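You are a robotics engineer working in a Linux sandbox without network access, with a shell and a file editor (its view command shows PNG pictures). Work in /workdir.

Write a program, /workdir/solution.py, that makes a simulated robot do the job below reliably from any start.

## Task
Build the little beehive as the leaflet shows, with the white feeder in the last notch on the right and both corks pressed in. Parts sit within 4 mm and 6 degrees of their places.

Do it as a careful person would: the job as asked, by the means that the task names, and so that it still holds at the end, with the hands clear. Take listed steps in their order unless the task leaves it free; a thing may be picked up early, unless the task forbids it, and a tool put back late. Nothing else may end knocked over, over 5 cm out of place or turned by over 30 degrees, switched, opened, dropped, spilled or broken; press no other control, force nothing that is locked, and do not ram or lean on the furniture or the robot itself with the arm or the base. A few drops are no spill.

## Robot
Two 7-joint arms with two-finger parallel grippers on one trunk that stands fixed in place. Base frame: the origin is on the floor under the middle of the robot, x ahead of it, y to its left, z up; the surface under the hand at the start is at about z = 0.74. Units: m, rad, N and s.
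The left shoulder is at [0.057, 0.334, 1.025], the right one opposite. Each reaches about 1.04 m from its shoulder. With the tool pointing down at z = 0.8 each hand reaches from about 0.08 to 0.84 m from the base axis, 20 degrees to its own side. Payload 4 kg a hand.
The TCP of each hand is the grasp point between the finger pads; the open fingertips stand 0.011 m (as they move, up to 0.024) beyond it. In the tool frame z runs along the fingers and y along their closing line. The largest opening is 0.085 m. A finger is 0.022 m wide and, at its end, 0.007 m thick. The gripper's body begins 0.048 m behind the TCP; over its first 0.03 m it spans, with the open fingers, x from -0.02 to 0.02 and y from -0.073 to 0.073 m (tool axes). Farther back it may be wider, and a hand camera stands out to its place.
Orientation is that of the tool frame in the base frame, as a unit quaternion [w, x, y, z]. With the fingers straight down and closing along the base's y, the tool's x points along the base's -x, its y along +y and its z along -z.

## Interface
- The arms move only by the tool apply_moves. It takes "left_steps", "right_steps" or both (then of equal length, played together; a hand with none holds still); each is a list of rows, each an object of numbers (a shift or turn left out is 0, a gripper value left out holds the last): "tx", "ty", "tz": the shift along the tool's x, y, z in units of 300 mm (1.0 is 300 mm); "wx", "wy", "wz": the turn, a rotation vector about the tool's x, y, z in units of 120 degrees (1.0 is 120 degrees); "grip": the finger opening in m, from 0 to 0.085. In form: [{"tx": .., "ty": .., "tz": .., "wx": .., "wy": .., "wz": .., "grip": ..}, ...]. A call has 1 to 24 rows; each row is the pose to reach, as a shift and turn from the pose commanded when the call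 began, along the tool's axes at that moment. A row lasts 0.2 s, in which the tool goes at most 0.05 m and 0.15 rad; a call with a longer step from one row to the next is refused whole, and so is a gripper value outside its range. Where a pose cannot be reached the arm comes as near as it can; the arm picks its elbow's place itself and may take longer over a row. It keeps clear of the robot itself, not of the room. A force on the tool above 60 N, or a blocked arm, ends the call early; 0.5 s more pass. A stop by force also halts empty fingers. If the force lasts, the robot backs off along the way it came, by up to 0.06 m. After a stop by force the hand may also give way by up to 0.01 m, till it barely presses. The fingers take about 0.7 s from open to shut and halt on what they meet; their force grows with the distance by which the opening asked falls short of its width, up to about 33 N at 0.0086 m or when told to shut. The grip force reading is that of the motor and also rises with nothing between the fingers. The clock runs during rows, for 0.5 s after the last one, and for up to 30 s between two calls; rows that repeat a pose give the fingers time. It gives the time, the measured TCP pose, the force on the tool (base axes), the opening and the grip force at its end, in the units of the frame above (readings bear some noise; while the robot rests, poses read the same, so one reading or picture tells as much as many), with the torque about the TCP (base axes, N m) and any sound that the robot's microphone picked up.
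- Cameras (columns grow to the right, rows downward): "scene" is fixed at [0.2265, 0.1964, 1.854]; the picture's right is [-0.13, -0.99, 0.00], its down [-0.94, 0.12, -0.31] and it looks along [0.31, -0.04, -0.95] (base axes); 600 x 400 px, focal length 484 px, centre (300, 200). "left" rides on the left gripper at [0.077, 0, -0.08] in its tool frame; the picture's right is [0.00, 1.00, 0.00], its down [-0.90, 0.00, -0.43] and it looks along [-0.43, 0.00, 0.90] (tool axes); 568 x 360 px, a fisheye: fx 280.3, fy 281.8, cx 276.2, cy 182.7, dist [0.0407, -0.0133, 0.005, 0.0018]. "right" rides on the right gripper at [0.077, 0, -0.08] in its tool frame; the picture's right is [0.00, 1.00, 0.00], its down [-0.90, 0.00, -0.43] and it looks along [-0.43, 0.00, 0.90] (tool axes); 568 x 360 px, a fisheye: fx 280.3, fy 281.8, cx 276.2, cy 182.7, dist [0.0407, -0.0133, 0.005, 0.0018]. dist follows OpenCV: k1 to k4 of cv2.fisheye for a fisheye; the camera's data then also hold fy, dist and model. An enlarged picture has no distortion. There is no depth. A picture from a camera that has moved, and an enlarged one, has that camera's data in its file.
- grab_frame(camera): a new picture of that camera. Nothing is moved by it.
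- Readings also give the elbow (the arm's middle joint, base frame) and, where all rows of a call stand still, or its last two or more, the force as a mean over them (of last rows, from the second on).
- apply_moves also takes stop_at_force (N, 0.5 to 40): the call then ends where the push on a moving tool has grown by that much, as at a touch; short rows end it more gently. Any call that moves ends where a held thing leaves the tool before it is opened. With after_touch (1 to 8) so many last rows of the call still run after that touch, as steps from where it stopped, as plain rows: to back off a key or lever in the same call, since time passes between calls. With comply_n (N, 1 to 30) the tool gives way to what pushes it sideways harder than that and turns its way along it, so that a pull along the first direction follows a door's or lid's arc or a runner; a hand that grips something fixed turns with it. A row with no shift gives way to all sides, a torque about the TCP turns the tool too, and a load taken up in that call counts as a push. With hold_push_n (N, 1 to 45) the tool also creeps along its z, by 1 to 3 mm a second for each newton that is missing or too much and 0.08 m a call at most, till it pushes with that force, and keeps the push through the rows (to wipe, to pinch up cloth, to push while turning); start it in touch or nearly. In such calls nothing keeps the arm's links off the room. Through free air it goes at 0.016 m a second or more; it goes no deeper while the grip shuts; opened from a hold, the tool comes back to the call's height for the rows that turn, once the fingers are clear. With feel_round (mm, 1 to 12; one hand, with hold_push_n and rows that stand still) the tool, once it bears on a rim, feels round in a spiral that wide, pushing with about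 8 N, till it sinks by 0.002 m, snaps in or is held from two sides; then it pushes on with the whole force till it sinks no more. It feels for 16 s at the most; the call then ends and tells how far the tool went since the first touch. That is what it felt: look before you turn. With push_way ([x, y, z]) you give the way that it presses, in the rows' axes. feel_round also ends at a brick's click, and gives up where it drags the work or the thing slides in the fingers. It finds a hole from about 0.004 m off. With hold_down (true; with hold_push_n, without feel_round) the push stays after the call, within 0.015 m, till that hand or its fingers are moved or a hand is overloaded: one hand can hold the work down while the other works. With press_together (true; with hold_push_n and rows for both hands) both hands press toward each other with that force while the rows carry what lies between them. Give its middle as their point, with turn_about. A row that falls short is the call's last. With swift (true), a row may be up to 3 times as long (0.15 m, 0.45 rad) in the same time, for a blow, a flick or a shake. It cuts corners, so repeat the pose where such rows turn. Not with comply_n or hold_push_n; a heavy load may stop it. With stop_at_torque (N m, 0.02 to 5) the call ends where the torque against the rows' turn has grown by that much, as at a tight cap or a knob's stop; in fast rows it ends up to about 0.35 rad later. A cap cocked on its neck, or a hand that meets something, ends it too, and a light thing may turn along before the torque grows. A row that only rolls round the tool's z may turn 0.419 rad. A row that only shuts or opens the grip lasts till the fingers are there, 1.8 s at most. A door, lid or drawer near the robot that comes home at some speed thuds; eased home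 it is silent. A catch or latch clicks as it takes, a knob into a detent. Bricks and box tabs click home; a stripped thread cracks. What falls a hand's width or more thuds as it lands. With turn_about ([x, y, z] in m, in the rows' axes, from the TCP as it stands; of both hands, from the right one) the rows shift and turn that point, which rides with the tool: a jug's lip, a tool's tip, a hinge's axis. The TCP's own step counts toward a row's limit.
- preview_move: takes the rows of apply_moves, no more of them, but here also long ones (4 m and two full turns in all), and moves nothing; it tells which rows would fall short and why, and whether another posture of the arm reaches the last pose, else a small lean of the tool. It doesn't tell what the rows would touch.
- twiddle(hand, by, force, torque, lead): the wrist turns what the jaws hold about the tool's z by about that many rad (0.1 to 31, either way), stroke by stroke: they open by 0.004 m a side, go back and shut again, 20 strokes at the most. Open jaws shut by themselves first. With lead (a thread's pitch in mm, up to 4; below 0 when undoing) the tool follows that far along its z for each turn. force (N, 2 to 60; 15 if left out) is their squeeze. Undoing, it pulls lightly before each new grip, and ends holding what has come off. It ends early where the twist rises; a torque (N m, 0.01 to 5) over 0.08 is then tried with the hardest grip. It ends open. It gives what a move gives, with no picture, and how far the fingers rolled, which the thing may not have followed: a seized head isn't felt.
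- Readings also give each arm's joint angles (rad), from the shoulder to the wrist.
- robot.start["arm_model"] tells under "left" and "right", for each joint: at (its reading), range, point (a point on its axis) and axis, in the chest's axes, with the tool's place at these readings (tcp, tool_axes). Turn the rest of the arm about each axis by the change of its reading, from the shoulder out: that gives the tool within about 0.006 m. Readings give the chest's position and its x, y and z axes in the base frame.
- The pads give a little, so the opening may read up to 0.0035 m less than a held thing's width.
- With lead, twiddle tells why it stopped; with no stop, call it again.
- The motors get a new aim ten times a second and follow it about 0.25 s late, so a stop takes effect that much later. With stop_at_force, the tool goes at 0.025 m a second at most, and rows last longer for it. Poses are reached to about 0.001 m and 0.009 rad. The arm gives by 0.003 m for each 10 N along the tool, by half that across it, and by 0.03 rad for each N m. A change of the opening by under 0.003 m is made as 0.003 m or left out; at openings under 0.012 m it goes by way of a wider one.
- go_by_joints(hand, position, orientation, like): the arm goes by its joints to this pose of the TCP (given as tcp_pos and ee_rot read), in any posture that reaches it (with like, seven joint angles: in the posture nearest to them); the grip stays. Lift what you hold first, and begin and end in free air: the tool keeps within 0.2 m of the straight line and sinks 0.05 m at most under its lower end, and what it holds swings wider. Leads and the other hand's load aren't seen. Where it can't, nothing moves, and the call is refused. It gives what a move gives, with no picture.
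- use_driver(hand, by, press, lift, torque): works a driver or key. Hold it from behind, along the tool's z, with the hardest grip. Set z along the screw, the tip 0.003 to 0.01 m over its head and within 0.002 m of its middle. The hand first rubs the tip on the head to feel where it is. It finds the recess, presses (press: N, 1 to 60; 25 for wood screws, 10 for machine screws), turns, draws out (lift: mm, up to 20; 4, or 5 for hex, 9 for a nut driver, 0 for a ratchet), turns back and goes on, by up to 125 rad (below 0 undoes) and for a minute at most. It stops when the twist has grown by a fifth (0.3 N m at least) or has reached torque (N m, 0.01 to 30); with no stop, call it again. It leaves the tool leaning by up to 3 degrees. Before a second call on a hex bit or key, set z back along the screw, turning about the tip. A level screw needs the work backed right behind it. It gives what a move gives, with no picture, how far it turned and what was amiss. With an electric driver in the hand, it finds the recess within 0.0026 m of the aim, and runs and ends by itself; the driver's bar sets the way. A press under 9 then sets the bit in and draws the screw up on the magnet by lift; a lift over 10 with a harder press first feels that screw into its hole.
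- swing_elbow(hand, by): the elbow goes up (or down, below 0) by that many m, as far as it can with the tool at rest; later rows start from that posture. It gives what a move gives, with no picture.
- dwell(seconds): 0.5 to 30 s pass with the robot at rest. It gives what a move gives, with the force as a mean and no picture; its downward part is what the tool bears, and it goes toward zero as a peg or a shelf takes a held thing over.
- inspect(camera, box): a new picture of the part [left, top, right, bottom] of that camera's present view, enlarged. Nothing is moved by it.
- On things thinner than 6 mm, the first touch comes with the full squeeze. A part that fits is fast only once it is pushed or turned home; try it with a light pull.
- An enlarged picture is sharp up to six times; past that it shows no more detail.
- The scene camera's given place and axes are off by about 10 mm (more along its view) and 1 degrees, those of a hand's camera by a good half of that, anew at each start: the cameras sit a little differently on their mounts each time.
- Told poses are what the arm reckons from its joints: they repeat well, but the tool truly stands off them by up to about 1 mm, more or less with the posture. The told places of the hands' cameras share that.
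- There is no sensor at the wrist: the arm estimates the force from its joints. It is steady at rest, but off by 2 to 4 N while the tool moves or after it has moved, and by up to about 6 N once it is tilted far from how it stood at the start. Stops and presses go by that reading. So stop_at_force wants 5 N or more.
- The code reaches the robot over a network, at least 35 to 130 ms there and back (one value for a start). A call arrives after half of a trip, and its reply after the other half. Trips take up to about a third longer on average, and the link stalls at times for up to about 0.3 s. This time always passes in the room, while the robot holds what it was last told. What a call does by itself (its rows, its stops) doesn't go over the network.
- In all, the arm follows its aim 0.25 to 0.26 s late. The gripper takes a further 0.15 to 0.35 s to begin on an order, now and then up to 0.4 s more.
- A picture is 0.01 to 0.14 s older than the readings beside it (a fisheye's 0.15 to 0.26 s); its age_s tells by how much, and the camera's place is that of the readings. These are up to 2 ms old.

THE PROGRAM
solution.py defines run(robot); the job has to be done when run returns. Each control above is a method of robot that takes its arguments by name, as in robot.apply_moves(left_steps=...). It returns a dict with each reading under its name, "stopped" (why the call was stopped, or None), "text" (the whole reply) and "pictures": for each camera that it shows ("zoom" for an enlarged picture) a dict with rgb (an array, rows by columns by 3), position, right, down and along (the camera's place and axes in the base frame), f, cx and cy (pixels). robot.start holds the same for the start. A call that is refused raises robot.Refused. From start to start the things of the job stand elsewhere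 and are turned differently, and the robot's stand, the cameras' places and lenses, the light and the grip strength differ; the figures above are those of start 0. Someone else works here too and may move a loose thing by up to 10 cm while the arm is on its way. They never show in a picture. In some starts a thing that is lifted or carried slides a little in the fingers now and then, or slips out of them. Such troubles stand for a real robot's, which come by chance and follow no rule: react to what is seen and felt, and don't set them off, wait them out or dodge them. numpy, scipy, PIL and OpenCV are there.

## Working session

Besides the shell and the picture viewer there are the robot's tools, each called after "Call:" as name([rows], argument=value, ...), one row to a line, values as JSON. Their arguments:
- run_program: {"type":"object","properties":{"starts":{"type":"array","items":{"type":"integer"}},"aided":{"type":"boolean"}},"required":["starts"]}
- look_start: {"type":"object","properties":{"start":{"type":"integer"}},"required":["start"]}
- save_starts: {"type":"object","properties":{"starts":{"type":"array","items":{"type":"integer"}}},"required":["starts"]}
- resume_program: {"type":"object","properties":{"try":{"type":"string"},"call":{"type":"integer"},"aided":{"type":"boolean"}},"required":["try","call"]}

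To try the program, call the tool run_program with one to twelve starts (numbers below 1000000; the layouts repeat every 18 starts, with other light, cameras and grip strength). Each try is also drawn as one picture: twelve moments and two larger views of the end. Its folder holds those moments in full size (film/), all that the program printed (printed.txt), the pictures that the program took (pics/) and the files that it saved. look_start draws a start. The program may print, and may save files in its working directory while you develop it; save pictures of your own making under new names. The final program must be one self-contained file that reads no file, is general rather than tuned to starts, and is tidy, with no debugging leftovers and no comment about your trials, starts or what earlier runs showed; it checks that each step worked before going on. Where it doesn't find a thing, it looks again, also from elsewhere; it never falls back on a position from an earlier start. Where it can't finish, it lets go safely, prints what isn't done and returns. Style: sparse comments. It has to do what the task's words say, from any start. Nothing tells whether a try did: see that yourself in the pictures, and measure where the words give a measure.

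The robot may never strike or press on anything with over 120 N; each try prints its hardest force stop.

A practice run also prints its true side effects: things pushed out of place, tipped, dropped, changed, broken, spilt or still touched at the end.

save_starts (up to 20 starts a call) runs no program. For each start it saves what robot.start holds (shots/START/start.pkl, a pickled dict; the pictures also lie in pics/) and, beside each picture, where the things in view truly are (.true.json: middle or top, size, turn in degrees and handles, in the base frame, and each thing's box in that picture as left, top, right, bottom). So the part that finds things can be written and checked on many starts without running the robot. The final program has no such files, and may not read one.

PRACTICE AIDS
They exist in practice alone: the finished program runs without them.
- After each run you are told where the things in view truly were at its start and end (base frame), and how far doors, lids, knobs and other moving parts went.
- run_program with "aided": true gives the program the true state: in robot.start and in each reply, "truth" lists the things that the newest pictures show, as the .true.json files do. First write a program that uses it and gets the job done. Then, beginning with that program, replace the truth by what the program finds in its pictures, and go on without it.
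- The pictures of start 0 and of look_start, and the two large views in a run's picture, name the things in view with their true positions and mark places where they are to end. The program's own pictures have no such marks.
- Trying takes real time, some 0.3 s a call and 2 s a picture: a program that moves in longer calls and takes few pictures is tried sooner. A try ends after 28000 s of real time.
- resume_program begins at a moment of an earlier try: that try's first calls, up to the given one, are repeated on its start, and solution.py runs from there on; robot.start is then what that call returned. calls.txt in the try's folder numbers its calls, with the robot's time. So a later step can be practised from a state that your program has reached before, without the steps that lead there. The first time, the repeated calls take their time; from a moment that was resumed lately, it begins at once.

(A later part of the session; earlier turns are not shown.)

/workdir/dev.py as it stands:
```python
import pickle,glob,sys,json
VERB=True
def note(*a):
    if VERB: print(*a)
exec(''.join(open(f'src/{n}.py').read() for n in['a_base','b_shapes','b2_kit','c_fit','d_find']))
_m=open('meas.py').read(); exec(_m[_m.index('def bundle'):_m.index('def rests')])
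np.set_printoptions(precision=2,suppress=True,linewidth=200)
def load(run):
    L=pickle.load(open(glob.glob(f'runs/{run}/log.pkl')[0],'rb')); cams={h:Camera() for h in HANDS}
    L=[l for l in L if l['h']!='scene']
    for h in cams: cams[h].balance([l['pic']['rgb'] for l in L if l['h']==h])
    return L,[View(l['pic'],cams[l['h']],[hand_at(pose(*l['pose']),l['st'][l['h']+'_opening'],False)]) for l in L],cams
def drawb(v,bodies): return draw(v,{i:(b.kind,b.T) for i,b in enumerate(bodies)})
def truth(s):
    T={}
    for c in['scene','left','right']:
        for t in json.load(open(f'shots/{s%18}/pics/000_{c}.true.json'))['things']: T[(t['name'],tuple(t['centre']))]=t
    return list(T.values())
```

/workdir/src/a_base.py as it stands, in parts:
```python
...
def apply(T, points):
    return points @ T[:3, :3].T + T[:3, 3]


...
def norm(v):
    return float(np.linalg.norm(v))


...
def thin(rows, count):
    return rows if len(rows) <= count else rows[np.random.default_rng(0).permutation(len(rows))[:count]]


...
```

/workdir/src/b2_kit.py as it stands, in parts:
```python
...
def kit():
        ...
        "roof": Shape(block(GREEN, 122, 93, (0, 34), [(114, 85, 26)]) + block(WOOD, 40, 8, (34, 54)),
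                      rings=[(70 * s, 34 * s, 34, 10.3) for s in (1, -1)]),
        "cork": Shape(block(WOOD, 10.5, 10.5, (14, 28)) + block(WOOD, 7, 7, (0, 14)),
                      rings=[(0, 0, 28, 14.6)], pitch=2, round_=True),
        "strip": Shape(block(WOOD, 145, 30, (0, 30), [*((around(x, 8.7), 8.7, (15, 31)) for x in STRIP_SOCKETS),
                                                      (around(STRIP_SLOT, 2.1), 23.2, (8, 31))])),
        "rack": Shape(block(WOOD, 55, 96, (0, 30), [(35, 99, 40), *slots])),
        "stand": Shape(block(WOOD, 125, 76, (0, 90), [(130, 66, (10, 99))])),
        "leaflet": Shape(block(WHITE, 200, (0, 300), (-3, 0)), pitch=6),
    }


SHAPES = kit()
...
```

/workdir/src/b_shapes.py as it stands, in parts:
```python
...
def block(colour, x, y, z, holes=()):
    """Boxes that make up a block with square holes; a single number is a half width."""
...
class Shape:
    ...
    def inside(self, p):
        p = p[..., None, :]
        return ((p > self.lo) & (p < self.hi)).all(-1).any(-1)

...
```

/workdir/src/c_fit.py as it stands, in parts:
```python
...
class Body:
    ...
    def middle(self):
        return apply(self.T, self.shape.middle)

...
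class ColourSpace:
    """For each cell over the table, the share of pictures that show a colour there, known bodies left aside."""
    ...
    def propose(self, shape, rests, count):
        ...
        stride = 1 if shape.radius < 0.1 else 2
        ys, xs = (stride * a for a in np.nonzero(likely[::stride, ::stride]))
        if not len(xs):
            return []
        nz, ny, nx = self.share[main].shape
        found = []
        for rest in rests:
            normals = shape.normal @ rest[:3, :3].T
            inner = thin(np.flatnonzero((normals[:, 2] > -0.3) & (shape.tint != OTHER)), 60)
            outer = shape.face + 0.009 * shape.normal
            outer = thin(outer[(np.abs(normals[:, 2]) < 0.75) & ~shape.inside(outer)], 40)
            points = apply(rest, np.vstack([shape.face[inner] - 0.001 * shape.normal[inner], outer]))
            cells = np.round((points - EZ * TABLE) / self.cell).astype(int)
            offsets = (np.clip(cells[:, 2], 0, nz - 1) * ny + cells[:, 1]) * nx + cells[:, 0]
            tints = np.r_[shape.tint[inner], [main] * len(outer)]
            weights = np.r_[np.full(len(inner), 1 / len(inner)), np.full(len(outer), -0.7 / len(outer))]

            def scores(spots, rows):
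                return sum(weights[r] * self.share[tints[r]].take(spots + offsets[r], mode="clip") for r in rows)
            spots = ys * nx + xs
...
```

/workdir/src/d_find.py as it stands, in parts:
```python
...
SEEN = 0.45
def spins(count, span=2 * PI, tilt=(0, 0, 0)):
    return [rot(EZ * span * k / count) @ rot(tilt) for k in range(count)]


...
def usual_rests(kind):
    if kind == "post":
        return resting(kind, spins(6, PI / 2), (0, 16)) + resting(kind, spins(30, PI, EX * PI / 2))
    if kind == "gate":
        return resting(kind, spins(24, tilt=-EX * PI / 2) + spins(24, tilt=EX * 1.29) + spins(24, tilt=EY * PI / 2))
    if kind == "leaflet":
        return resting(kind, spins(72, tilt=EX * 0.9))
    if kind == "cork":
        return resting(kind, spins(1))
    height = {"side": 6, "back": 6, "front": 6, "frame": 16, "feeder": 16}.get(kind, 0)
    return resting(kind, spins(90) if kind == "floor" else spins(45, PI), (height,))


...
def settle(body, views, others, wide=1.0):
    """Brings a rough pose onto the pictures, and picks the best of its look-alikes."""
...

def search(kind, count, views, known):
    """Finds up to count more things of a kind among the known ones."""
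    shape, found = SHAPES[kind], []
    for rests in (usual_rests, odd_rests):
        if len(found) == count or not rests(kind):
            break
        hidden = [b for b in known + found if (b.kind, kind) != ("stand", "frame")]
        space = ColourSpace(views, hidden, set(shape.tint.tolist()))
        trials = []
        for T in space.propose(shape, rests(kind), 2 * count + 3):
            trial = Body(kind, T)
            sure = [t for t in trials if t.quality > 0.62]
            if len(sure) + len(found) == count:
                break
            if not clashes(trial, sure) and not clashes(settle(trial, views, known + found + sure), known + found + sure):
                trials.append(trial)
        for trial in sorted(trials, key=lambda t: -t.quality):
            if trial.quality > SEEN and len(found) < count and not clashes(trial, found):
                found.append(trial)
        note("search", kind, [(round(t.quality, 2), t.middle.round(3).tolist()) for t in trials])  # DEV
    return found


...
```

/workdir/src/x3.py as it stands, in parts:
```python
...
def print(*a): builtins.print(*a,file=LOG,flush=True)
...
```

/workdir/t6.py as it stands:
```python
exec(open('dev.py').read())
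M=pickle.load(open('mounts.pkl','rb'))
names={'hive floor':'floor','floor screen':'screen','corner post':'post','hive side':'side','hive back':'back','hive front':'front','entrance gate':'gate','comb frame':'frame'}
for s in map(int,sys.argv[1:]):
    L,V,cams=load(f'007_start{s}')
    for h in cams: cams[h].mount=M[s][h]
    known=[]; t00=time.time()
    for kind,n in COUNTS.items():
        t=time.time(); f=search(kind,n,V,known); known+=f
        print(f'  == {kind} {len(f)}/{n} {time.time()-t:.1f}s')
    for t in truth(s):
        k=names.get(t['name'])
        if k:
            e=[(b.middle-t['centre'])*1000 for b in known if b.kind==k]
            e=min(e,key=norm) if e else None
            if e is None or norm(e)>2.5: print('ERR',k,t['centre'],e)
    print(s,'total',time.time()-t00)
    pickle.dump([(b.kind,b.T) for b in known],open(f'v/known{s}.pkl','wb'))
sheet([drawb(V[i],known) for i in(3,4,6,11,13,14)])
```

View /workdir/v/m.png

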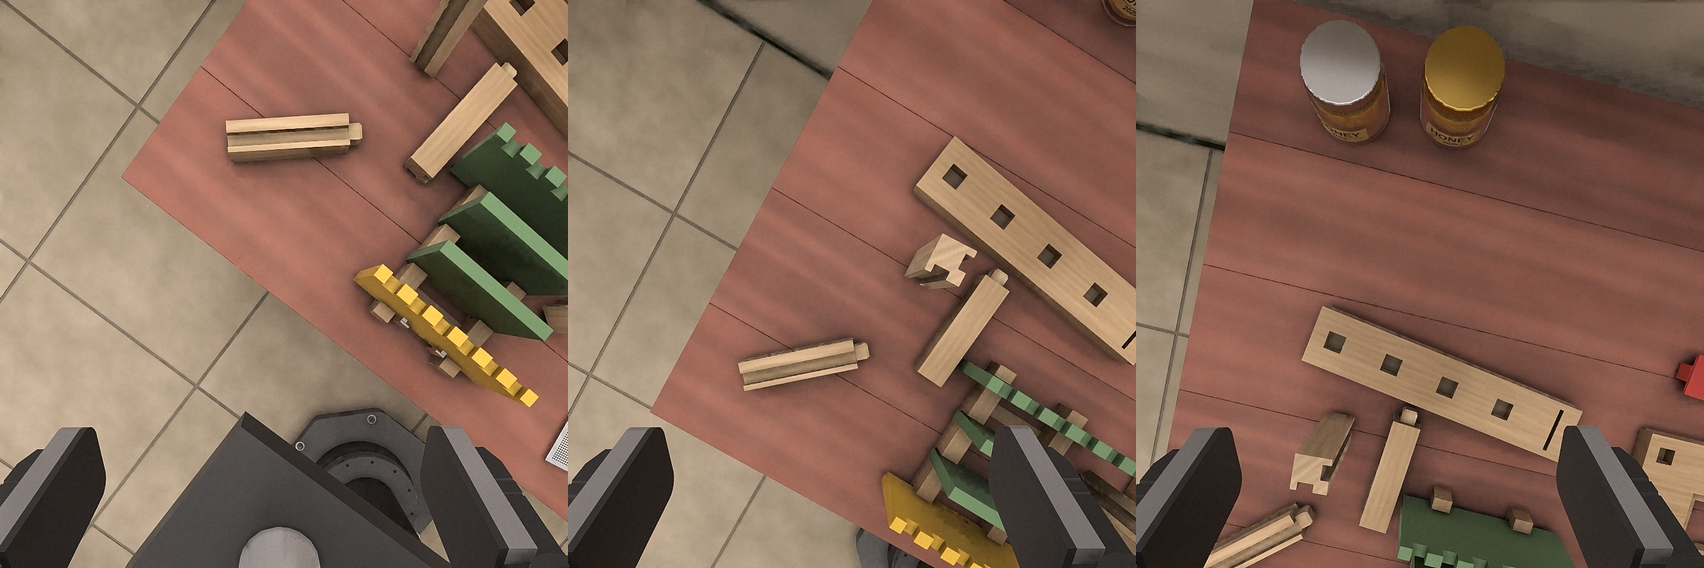

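```bash
cd /workdir; grep -v '^pic' runs/007_start4/log.txt | cut -c1-190 | head -24; echo; grep -v '^pic' runs/009_start0/log.txt | cut -c1-200 | tail -32; python3 - <<'E'
import pickle,numpy as np
np.set_printoptions(precision=4,suppress=True)
for s in(0,5):
    d=pickle.load(open(f'shots/{s}/start.pkl','rb')); m=d['arm_model']['left']
    print(d['chest position'],d['chest axes'],m['point'][:2],m['axis'][:2],d['arm_model']['right']['point'][:2])
E
```

```text
jgo right 3.2 6.2 [ 0.2996 -0.5005  1.0802] [-0.4 -0.5  0.2] [ 0.002  0.    -0.006] None [-0.691, -0.033, -0.065, 1.784, -0.003, 1.393, 0.623] [0.6, 0.1, 0.9] 0.0853 {}
   like [-0.74 -0.03 -0.12  1.78 -0.    1.39  0.63]
jgo left 4.7 14.3 [0.2642 0.4927 1.0983] [-0.1 -0.  -0.1] [ 0.004  0.001 -0.001] None [-0.716, -0.386, -0.014, 2.039, -0.021, 1.138, 0.056] [-2.0, 0.3, -1.1] 0.0853 {}
   like [-0.69 -0.39  0.    2.04 -0.01  1.14  0.04]
jgo left 1.2 17.0 [0.4816 0.5771 1.0988] [ 0.5 -0.5  0.4] [-0.002  0.    -0.002] None [-0.567, 0.175, -0.037, 1.557, 0.0, 1.063, 0.012] [-2.8, 1.7, -0.1] 0.0853 {}
   like [-0.54  0.17 -0.    1.56 -0.01  1.06  0.02]
jgo left 1.5 20.0 [0.6964 0.4886 1.0982] [ 0.  -0.8 -0.2] [-0.003 -0.003  0.001] None [-0.253, 0.595, -0.007, 0.927, -0.002, 1.269, 0.007] [0.5, 2.9, 0.3] 0.0853 {}
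   like [-0.24  0.59  0.01  0.93 -0.01  1.27  0.02]
jgo left 1.3 23.2 [0.4751 0.3751 1.0992] [-0.2 -0.5  0.8] [-0.002 -0.     0.002] None [-0.19, 0.007, -0.075, 1.742, -0.007, 1.042, 0.016] [-0.1, 1.0, -0.6] 0.0853 {}
   like [-0.12  0.01 -0.01  1.75 -0.01  1.04  0.02]
jgo left 1.4 26.5 [0.7162 0.2551 1.0983] [ 0.8 -0.2 -0.1] [-0.002  0.002  0.003] None [0.108, 0.609, -0.003, 0.899, -0.002, 1.285, 0.005] [-0.3, 1.8, -2.6] 0.0853 {}
   like [ 0.11  0.61  0.01  0.91 -0.01  1.28  0.01]
jgo left 1.8 30.6 [0.2776 0.2641 1.0982] [ 0.4  0.4 -0.2] [-0.     0.    -0.001] None [0.269, -0.476, 0.0, 2.077, -0.016, 1.19, 0.044] [1.2, -0.6, -0.1] 0.0853 {}
   like [ 0.28 -0.48  0.    2.08 -0.01  1.19  0.03]
jgo left 1.2 33.6 [0.5093 0.1378 1.0979] [ 0.5 -0.1 -0.5] [0.001 0.003 0.001] None [0.337, 0.178, -0.079, 1.553, 0.017, 1.063, -0.009] [0.0, 0.9, 0.5] 0.0853 {}
   like [ 0.4   0.17 -0.    1.56 -0.    1.06  0.01]
jgo left 4.1 41.4 [0.6293 0.0485 1.0002] [-0.3  0.3  0.2] [0.002 0.002 0.001] None [0.428, 0.874, -0.096, 0.653, 0.075, 1.62, 2.332] [-0.2, 0.9, -0.4] 0.0853 {}
   like [ 0.44  0.87 -0.06  0.66  0.05  1.61  2.34]
roll left 1798085968.3 44.1 [0.6297 0.0485 0.9998] [ 0.1  0.3 -0.2] [-0.002  0.002 -1.247] None [0.628, 0.892, 0.574, 0.675, -0.44, 1.655, 0.967] [-1.6, 2.0, 0.0] 0.0853 {}
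roll left 1798085971.8 46.8 [0.6294 0.0484 1.    ] [-0.2  0.2  0. ] [0.002 0.    0.323] None [0.707, 0.934, 0.871, 0.684, -0.668, 1.705, -0.52] [0.4, 1.1, -1.6] 0.0853 {}
roll left 1798085975.2 49.5 [0.6297 0.0481 1.0005] [ 0.1 -0.1  0.5] [ 0.002 -0.005  1.89 ] None [0.752, 0.983, 1.103, 0.682, -0.855, 1.765, -2.032] [0.5, 0.9, -1.1] 0.0853 {}
jgo left 6.0 58.3 [0.2997 0.4999 1.0806] [-0.3 -0.1  0.6] [ 0.    -0.002  0.002] None [-0.531, -0.04, 0.087, 1.787, 0.003, 1.393, 0.614] [1.0, -0.8, 0.0] 0.0853 {}
   like [-0.74 -0.03 -0.12  1.78 -0.    1.39  0.63]
jgo right 2.1 60.8 [ 0.3159 -0.3899  1.098 ] [-0.2  0.5 -0.4] [-0.003  0.003  0.004] None [-0.243, -0.379, 0.003, 2.035, -0.009, 1.14, 0.038] [-0.5, -0.3, 1.4] 0.0853 {}

grip 0.03 0.03 0.3 [0.9, 1.0, -0.2] 159.8
go right 1.0 161.0 [ 0.4605 -0.3308  0.8824] [0.5 0.2 0.4] [-0.002  0.    -0.006] None [-0.002, 0.422, 0.003, 1.909, 0.002, 0.81, -0.002] [-0.1, 0.6, -1.4] 0.03 {'stops so far': '5, the hardest at 67 
go right 0.5 161.8 [ 0.4596 -0.3306  0.8622] [-0.4  0.4  0.2] [0.004 0.    0.002] None [-0.009, 0.457, -0.002, 1.937, -0.003, 0.747, 0.01] [0.7, 0.7, -1.7] 0.03 {'stops so far': '5, the hardest at 67 
grip 0.0 0.012 32.9 [0.9, 0.3, -1.6] 162.9
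go right 1.5 164.5 [ 0.4601 -0.3308  1.0298] [ 0.1  0.2 -0.2] [0.004 0.    0.002] None [-0.007, 0.241, 0.0, 1.635, -0.003, 1.267, 0.009] [1.4, -1.1, -2.9] 0.012 {'stops so far': '5, the hardest at 67 
force [1.5, -1.2, -2.8]
go right 2.8 169.1 [ 0.4494 -0.3495  1.1708] [-0.6  0.5  0.8] [-0.001 -0.001  0.   ] None [-0.19, 0.194, -0.183, 1.246, 0.038, 1.703, 1.587] [0.8, -0.6, -1.3] 0.012 {'stops so far': '5, the hardest at
go left 4.7 173.4 [ 0.4528 -0.1956  1.0808] [2.8 0.8 0.5] [ 0.002 -0.001  0.002] None [0.258, 1.122, -0.48, 1.759, -2.004, 1.527, 3.056] [-2.2, -2.3, -0.5] 0.0852 {'stops so far': '5, the hardest at 6
go left 4.2 178.1 [0.4494 0.299  1.0788] [-0.6 -1.  -1.2] [-0.001  0.004 -0.   ] None [0.119, 0.192, 0.056, 1.536, -0.012, 1.417, 1.51] [-0.7, 0.0, 0.5] 0.0852 {'stops so far': '5, the hardest at 67 N
go right 3.4 181.1 [ 0.4602 -0.3316  1.0304] [ 0.2 -0.6  0.4] [-0.002  0.002  0.002] None [-0.005, 0.243, 0.0, 1.63, 0.002, 1.271, 0.009] [0.9, -0.2, -2.4] 0.012 {'stops so far': '5, the hardest at 67
go right 1.1 182.2 [ 0.4597 -0.3314  0.911 ] [-0.3 -0.4 -1. ] [-0.002  0.002  0.006] None [-0.007, 0.375, -0.002, 1.868, 0.003, 0.899, 0.007] [2.7, -0.3, -1.9] 0.012 {'stops so far': '5, the hardest a
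go right 1.8 184.8 [ 0.4605 -0.331   0.8628] [0.5 0.  0.8] [-0.002  0.002 -0.004] None [-0.005, 0.459, 0.0, 1.932, 0.002, 0.754, -0.002] [3.0, 1.6, -0.8] 0.012 {'stops so far': '5, the hardest at 67 N
grip 0.03 0.03 0.1 [2.9, 1.6, -0.3] 185.9
go right 0.8 187.4 [ 0.4589 -0.3312  1.0303] [-1.1 -0.2  0.3] [-0.002 -0.004 -0.006] None [-0.003, 0.236, 0.002, 1.641, 0.002, 1.264, 0.0] [1.5, 0.5, -3.5] 0.03 {'stops so far': '5, the hardest at 67 
jgo right 2.7 192.2 [ 0.6599 -0.25    0.9998] [-0.1  0.  -0.2] [0.002 0.004 0.001] None [0.197, 0.768, 0.175, 0.864, -0.124, 1.522, 1.401] [-0.6, 0.2, -2.3] 0.03 {'stops so far': '5, the hardest at 67
   like [ 0.2   0.76  0.17  0.87 -0.12  1.51  1.4 ]
grip 0.04 0.04 0.1 [-0.5, 0.3, -2.4] 193.4
go right 1.2 194.9 [ 0.6611 -0.2509  0.8206] [ 1.1 -0.9  0.6] [-0.    -0.003 -0.   ] None [0.208, 0.908, 0.164, 1.182, -0.147, 1.061, 1.431] [-0.6, 1.2, -2.1] 0.04 {'stops so far': '5, the hardest at 
go right 0.7 195.7 [ 0.6593 -0.2495  0.7996] [-0.7  0.5 -0.4] [-0.    -0.003 -0.   ] None [0.208, 0.93, 0.157, 1.206, -0.147, 1.012, 1.429] [-0.2, 1.1, -1.9] 0.04 {'stops so far': '5, the hardest at 6
grip 0.0 0.016 33.0 [-1.2, 0.9, -1.7] 197.1
go right 1.7 199.1 [ 0.6606 -0.25    1.0299] [ 0.6  0.  -0.1] [ 0.     0.003 -0.   ] None [0.195, 0.768, 0.182, 0.768, -0.126, 1.618, 1.396] [0.7, 1.1, -4.5] 0.016 {'stops so far': '5, the hardest at 
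force [0.6, 1.4, -4.8]
go right 2.3 202.7 [ 0.4489 -0.3493  1.1704] [-1.1  0.7  0.4] [-0.003 -0.003  0.001] None [-0.346, 0.26, 0.087, 1.278, -0.485, 1.801, 1.941] [0.7, 0.1, -2.8] 0.016 {'stops so far': '5, the hardest at 
go left 3.6 206.3 [ 0.4516 -0.1964  1.0879] [ 1.6  0.  -2.4] [0.001 0.    0.005] None [0.251, 1.11, -0.496, 1.766, -2.009, 1.513, 3.058] [-2.3, -0.5, -2.9] 0.0852 {'stops so far': '5, the hardest at 6
go right 2.9 209.2 [ 0.4503 -0.3493  1.17  ] [0.3 0.7 0. ] [-0.008  0.001  0.005] None [-0.119, 0.222, 0.211, 1.255, -0.328, 1.761, 0.585] [0.1, -1.0, -5.2] 0.016 {'stops so far': '5, the hardest at 6
go left 2.9 213.1 [0.4505 0.3008 1.0796] [ 0.5  0.8 -0.4] [-0.006 -0.003 -0.003] None [0.098, 0.192, 0.04, 1.536, -0.014, 1.414, 1.515] [-0.6, -1.2, 0.6] 0.0852 {'stops so far': '5, the hardest at 67 
go right 1.7 215.6 [ 0.6603 -0.2496  1.0308] [0.3 0.4 0.8] [ 0.003 -0.003 -0.003] None [0.143, 0.761, 0.038, 0.773, -0.028, 1.604, 1.347] [1.4, 0.6, -5.3] 0.016 {'stops so far': '5, the hardest at 67 
go right 1.7 217.3 [ 0.6592 -0.2506  0.8493] [-0.8 -0.6 -0.7] [ 0.003 -0.    -0.003] None [0.15, 0.869, 0.045, 1.154, -0.04, 1.119, 1.361] [2.0, -0.5, -3.9] 0.016 {'stops so far': '5, the hardest at 6
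go right 1.9 219.8 [ 0.66   -0.2496  0.8   ] [0.  0.4 0. ] [-0.003  0.     0.004] None [0.152, 0.934, 0.04, 1.192, -0.035, 1.018, 1.36] [0.6, 0.9, -3.8] 0.016 {'stops so far': '5, the hardest at 67 N'
grip 0.03 0.0304 0.0 [0.5, 0.6, -0.7] 221.0
go right 0.8 222.8 [ 0.6601 -0.2507  1.0299] [ 0.1 -0.7 -0.1] [-0.003  0.     0.001] None [0.138, 0.764, 0.021, 0.771, -0.012, 1.606, 1.346] [0.7, 1.5, -1.6] 0.0304 {'stops so far': '5, the hardest at
done
[0.0, -0.0001, 1.0248] [[1.0, -0.0004, 0.0], [0.0004, 1.0, 0.0], [0.0, 0.0, 1.0]] [[0.06, 0.33, -0.1284], [0.0567, 0.3342, 0.0]] [[0.0, 0.0, -1.0], [-0.6128, 0.7903, 0.0]] [[0.06, -0.33, -0.1284], [0.0615, -0.3352, 0.0]]
[0.0001, -0.0, 1.0248] [[1.0, -0.0004, 0.0], [0.0004, 1.0, 0.0], [0.0, 0.0, 1.0]] [[0.06, 0.33, -0.1284], [0.0619, 0.335, 0.0]] [[0.0, 0.0, -1.0], [0.3577, 0.9338, 0.0]] [[0.06, -0.33, -0.1284], [0.057, -0.3344, 0.0]]
```

```bash
cd /workdir; python3 - <<'E'
p='src/b2_kit.py'; s=open(p).read()
s=s.replace('block(WHITE, 200, (0, 300), (-3, 0))','block(WHITE, 208, (0, 300), (-1.5, 0))')
open(p,'w').write(s)
p='src/c_fit.py'; s=open(p).read()
s=s.replace("""            inner = thin(np.flatnonzero((normals[:, 2] > -0.3) & (shape.tint != OTHER)), 60)
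            outer = shape.face + 0.009 * shape.normal
            outer = thin(outer[(np.abs(normals[:, 2]) < 0.75) & ~shape.inside(outer)], 40)
""","""            low = apply(rest, shape.face)[:, 2] < TABLE + nz * self.cell
            inner = thin(np.flatnonzero(low & (normals[:, 2] > -0.3) & (shape.tint != OTHER)), 60)
            outer = shape.face + 0.009 * shape.normal
            outer = thin(outer[low & (normals[:, 2] > -0.45) & (normals[:, 2] < 0.75) & ~shape.inside(outer)], 40)
""")
open(p,'w').write(s)
p='src/d_find.py'; s=open(p).read()
s=s.replace("spins(72, tilt=EX * 0.9)","spins(90, tilt=EX * PI / 3)")
s=s.replace('''def search(kind, count, views, known):
    """Finds up to count more things of a kind among the known ones."""
    shape, found = SHAPES[kind], []
''','''def hung_frames(views, known):
    """The frames that hang in the stand's notches."""
    trials = [Body("frame", stand.T @ at(x, 0, 96)) for stand in known if stand.kind == "stand" for x in range(-100, 101, 40)]
    trials = [t for t in trials if all(norm(t.middle - b.middle) > 0.015 for b in known if b.kind != "stand")]
    return [t for t in trials if settle(t, views, known + [b for b in trials if b is not t], 0.5).quality > SEEN]


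def search(kind, count, views, known):
    """Finds up to count more things of a kind among the known ones."""
    shape, found = SHAPES[kind], hung_frames(views, known)[:count] if kind == "frame" else []
''')
s=s.replace('''        hidden = [b for b in known + found if (b.kind, kind) != ("stand", "frame")]
        space = ColourSpace(views, hidden, set(shape.tint.tolist()))''','''        space = ColourSpace(views, known + found, set(shape.tint.tolist()))''')
s=s.replace('''[(round(t.quality, 2), t.middle.round(3).tolist()) for t in trials])''','''[round(float(t.quality), 2) for t in trials])''')
open(p,'w').write(s)
E
sed -i "s/print(f'  == {kind} {len(f)}\/{n} {time.time()-t:.1f}s')/len(f)==n and kind!='frame' or print(f'  == {kind} {len(f)}\/{n}',np.array([b.quality for b in f]))/" t6.py
python3 t6.py 1 4 6 12 17 14 | tr '\n' ' ' | sed 's/search //g; s/total/total\n/g'
```

```text
floor [0.73] roof [0.67] leaflet [0.12, 0.1, 0.1, 0.14, 0.17]   == leaflet 0/1 [] screen [0.7] front [0.74] back [0.36, 0.75] side [0.63, 0.55, 0.32, 0.18, 0.2] feeder [0.58, 0.24, 0.22, 0.26, 0.35] stand [0.6, 0.18, 0.15, 0.3, 0.33]   == frame 5/5 [0.63 0.68 0.72 0.85 0.68] strip [0.78] rack [0.62, 0.06, 0.09, 0.07, 0.02] post [0.8, 0.79, 0.79, 0.67] cork [0.72, 0.66] gate [0.71] 1 total
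 21.310835599899292 floor [0.76] roof [0.24, 0.39, 0.38, 0.21, 0.14]   == roof 0/1 [] leaflet [0.13, 0.13, 0.06, 0.1, 0.15]   == leaflet 0/1 [] screen [0.78] front [0.72] back [0.61, 0.69] side [0.77, 0.81] feeder [0.48, 0.19, 0.24, 0.3, 0.16] stand [0.28, 0.57, 0.15, 0.2, 0.2]   == frame 5/5 [0.77 0.77 0.76 0.77 0.78] strip [0.75] rack [0.62] post [0.74, 0.68, 0.83, 0.63] cork [0.7, 0.58, 0.32, 0.21, 0.18, 0.25, 0.22] gate [0.82] ERR post [0.676, 0.575, 0.807] [ 1.5   0.62 13.9 ] 4 total
 21.34971022605896 floor [0.8] roof [0.68] leaflet [0.2, 0.28, 0.52, 0.45, 0.29] screen [0.79] front [0.76] back [0.63] side [0.73, 0.64] feeder [0.68] stand [0.24, 0.36, 0.49, 0.13, 0.09]   == frame 5/5 [0.75 0.69 0.65 0.62 0.62] strip [0.88] rack [0.72] post [0.75, 0.61, 0.79, 0.8, 0.65] cork [0.56, 0.72, 0.28, 0.32, 0.26, 0.3, 0.17] gate [0.8] ERR post [0.552, 0.319, 0.77] [15.41  4.63 -4.69] 6 total
 20.90335774421692 floor [0.82] roof [0.81] leaflet [0.42, 0.33, 0.36, 0.0, 0.14]   == leaflet 0/1 [] screen [0.88] front [0.52, 0.28, 0.64] back [0.74] side [0.7, 0.76] feeder [0.13, 0.19, 0.16, 0.21, 0.16]   == feeder 0/1 [] stand [0.37, 0.12, 0.29, 0.07, 0.11]   == stand 0/1 [] frame [0.05, 0.06, 0.07, 0.15, 0.06, 0.04, 0.04, 0.02, 0.02, 0.11, 0.11, 0.04, 0.04]   == frame 0/5 [] strip [0.83] rack [0.22, 0.18, 0.21, 0.15, 0.2]   == rack 0/1 [] post [0.78, 0.83, 0.81, 0.8] cork [0.84, 0.74] gate [0.68] ERR screen [0.313, 0.039, 0.748] [-1.45 -0.17  2.03] ERR frame [0.361, -0.294, 0.804] None ERR frame [0.364, -0.334, 0.804] None ERR frame [0.366, -0.374, 0.804] None ERR frame [0.369, -0.414, 0.804] None ERR frame [0.372, -0.454, 0.804] None 12 total
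 21.507781505584717 floor [0.67] roof [0.72] leaflet [0.18, 0.32, 0.19, 0.31, 0.17]   == leaflet 0/1 [] screen [0.77] front [0.69] back [0.7] side [0.52, 0.78, 0.19, 0.35] feeder [0.67] stand [0.13, 0.32, 0.15, 0.14, 0.46]   == frame 5/5 [0.7  0.73 0.71 0.69 0.61] strip [0.77] rack [0.66] post [0.61, 0.78, 0.77, 0.17, 0.61] post [0.35, 0.37, 0.45, 0.3, 0.0, 0.27, 0.22, 0.0] cork [0.59, 0.66, 0.19, 0.23, 0.11, 0.19, 0.22] gate [0.88] ERR screen [0.442, 0.049, 0.748] [-1.26 -0.65  2.22] ERR post [0.679, 0.185, 0.823] [ 60.63 -88.29 -16.63] ERR side [0.489, 0.291, 0.796] [-3.13 -0.03  1.46] 17 total
 29.67300033569336 floor [0.82] roof [0.77] leaflet [0.34, 0.28, 0.54, 0.42, 0.2] screen [0.77] front [0.72] back [0.11, 0.1, 0.19, 0.29, 0.09]   == back 0/1 [] side [0.71, 0.72] feeder [0.2, 0.18, 0.17, 0.18, 0.57] stand [0.49, 0.28, 0.26, 0.17, 0.25]   == frame 5/5 [0.71 0.72 0.85 0.92 0.67] strip [0.75] rack [0.42, 0.12, 0.11, 0.04, 0.13]   == rack 0/1 [] post [0.78, 0.75, 0.78, 0.16, 0.15, 0.32, 0.22] post [0.78] cork [0.75, 0.71] gate [0.9] ERR screen [0.33, 0.147, 0.748] [-0.25 -0.47  2.68] ERR post [0.52, 0.577, 0.807] [-1.11 -0.9   3.27] ERR front [0.312, 0.388, 0.796] [-4.04 -1.24  0.63] ERR back [0.461, 0.386, 0.796] None 14 total
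 27.829179048538208 
```

View /workdir/v/m.png

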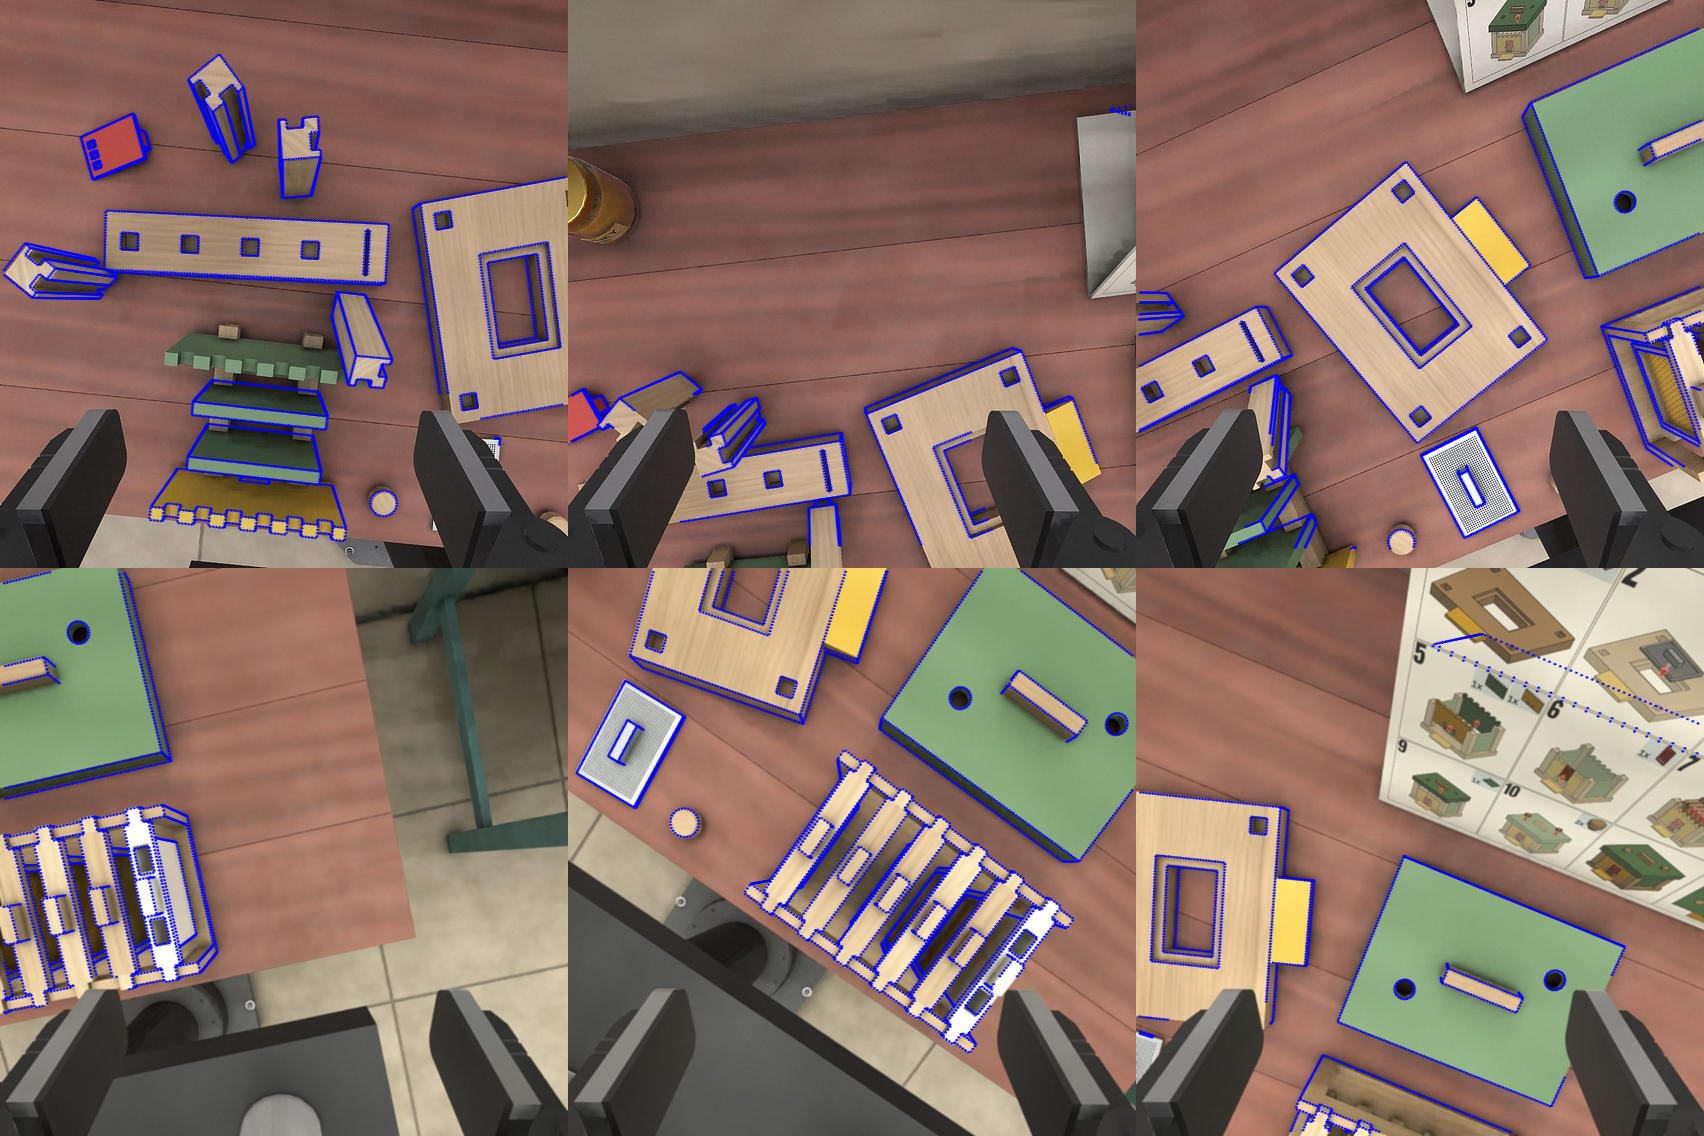

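```bash
cd /workdir; df -h . | tail -1; du -sh runs; ls runs/007_start4 runs/007_start4/pics | head -24; cat runs/007_start4/pics/$(ls runs/007_start4/pics | grep json | sed -n 5p); head -c 600 runs/007_start4/calls.txt; python3 - <<'E'
import pickle,numpy as np,glob
np.set_printoptions(precision=2,suppress=True,linewidth=200)
for s in sorted(map(int,(g.split('/')[1] for g in glob.glob('shots/*/start.pkl')))):
    d=pickle.load(open(f'shots/{s}/start.pkl','rb'))
    print(s,*(np.array(d[k]) for k in('left_tcp_pos','right_tcp_pos','chest position')),d['left_joint angles'][6],d['right_joint angles'][6],d['left_opening'])
E
```

```text
/dev/vda        252G  1.8G   80G   3% /
332M	runs
runs/007_start4:
calls.txt
film
film.png
log.pkl
log.txt
pics
printed.txt
solution.py

runs/007_start4/pics:
000_left.json
000_left.png
000_right.json
000_right.png
000_scene.json
000_scene.png
005_zoom.json
005_zoom.png
007_zoom.json
007_zoom.png
010_zoom.json
010_zoom.png
012_zoom.json
{"position": [0.5199, 0.6003, 1.2005], "right": [0.4983, -0.8671, 0.0017], "down": [-0.8633, -0.4959, 0.0935], "along": [-0.0803, -0.048, -0.9956], "f": 419.3, "cx": 284.3, "cy": 335.5, "age_s": 0.237}1 6.2 s go_by_joints
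2 14.3 s go_by_joints
3 14.7 s inspect
4 17.0 s go_by_joints
5 17.4 s inspect
6 20.0 s go_by_joints
7 20.4 s inspect
8 23.2 s go_by_joints
9 23.6 s inspect
10 26.5 s go_by_joints
11 26.9 s inspect
12 30.6 s go_by_joints
13 31.0 s inspect
14 33.6 s go_by_joints
15 33.9 s inspect
16 41.4 s go_by_joints
17 41.8 s inspect
18 44.1 s apply_moves
19 44.4 s inspect
20 46.8 s apply_moves
21 47.1 s inspect
22 49.5 s apply_moves
23 49.9 s inspect
24 58.3 s go_by_joints
25 60.8 s go_by_joints
26 61.1 s inspect
27 63.6 s go_by_joints
28 64.0 s inspect
29 66.5 s go_by_joints
30 66.8 s i0 [0.53 0.34 1.  ] [ 0.45 -0.09  1.07] [ 0.   -0.    1.02] 2.653 2.468 0.0852
1 [0.49 0.39 1.01] [ 0.37 -0.04  1.03] [ 0.   -0.    1.02] -2.628 2.363 0.0853
2 [0.45 0.31 1.09] [ 0.44 -0.14  1.05] [0.   0.   1.02] 2.361 2.457 0.0853
3 [0.5  0.22 1.02] [ 0.48 -0.26  1.03] [-0.    0.    1.02] 2.677 2.45 0.0853
4 [0.5  0.22 1.  ] [ 0.51 -0.18  1.02] [0.   0.   1.02] 2.613 2.503 0.0853
5 [0.45 0.07 1.05] [ 0.48 -0.26  1.04] [ 0.   -0.    1.02] 2.445 2.456 0.0852
6 [0.43 0.15 1.09] [ 0.51 -0.17  1.04] [0.   0.   1.02] 2.562 2.513 0.0851
7 [0.5  0.21 0.99] [ 0.52 -0.15  1.02] [-0.    0.    1.02] 2.477 2.513 0.0853
8 [0.51 0.18 1.02] [ 0.42 -0.18  1.07] [-0.    0.    1.02] 2.452 2.466 0.0851
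9 [0.49 0.4  1.03] [ 0.45 -0.09  1.08] [-0.    0.    1.02] -2.466 2.464 0.0852
10 [0.52 0.15 0.99] [ 0.5  -0.22  1.  ] [-0.    0.    1.02] 2.532 2.423 0.0853
11 [0.54 0.32 1.  ] [ 0.44 -0.12  1.06] [-0.   -0.    1.02] 2.651 2.438 0.0853
12 [0.45 0.11 1.06] [ 0.47 -0.27  1.08] [0.   0.   1.02] 2.379 2.501 0.0852
13 [0.47 0.28 1.05] [ 0.53 -0.13  1.  ] [-0.   -0.    1.02] 2.606 2.445 0.0853
14 [0.48 0.4  1.01] [ 0.54 -0.09  1.01] [-0.   -0.    1.02] -2.421 2.442 0.0851
15 [0.44 0.15 1.09] [ 0.5  -0.2   1.04] [ 0.   -0.    1.02] 2.553 2.534 0.0851
16 [0.48 0.25 1.05] [ 0.43 -0.16  1.09] [ 0.   -0.    1.02] 2.827 2.498 0.0851
17 [0.49 0.23 1.04] [ 0.49 -0.24  1.07] [0.   0.   1.02] 2.744 2.464 0.0853
18 [0.51 0.36 1.  ] [ 0.53 -0.12  1.  ] [-0.   -0.    1.02] -2.601 2.457 0.0851
19 [0.42 0.34 1.08] [ 0.53 -0.11  1.03] [-0.   -0.    1.02] 2.412 2.485 0.0852
24 [0.51 0.19 1.  ] [ 0.44 -0.14  1.08] [-0.    0.    1.02] 2.531 2.471 0.0851
32 [0.45 0.31 1.07] [ 0.53 -0.12  1.03] [-0.   -0.    1.02] 2.363 2.487 0.0852
36 [0.48 0.26 1.  ] [ 0.52 -0.16  1.03] [-0.    0.    1.02] 2.688 2.503 0.0853
37 [0.52 0.35 1.07] [ 0.45 -0.08  1.04] [-0.   -0.    1.02] -2.697 2.457 0.0852
```

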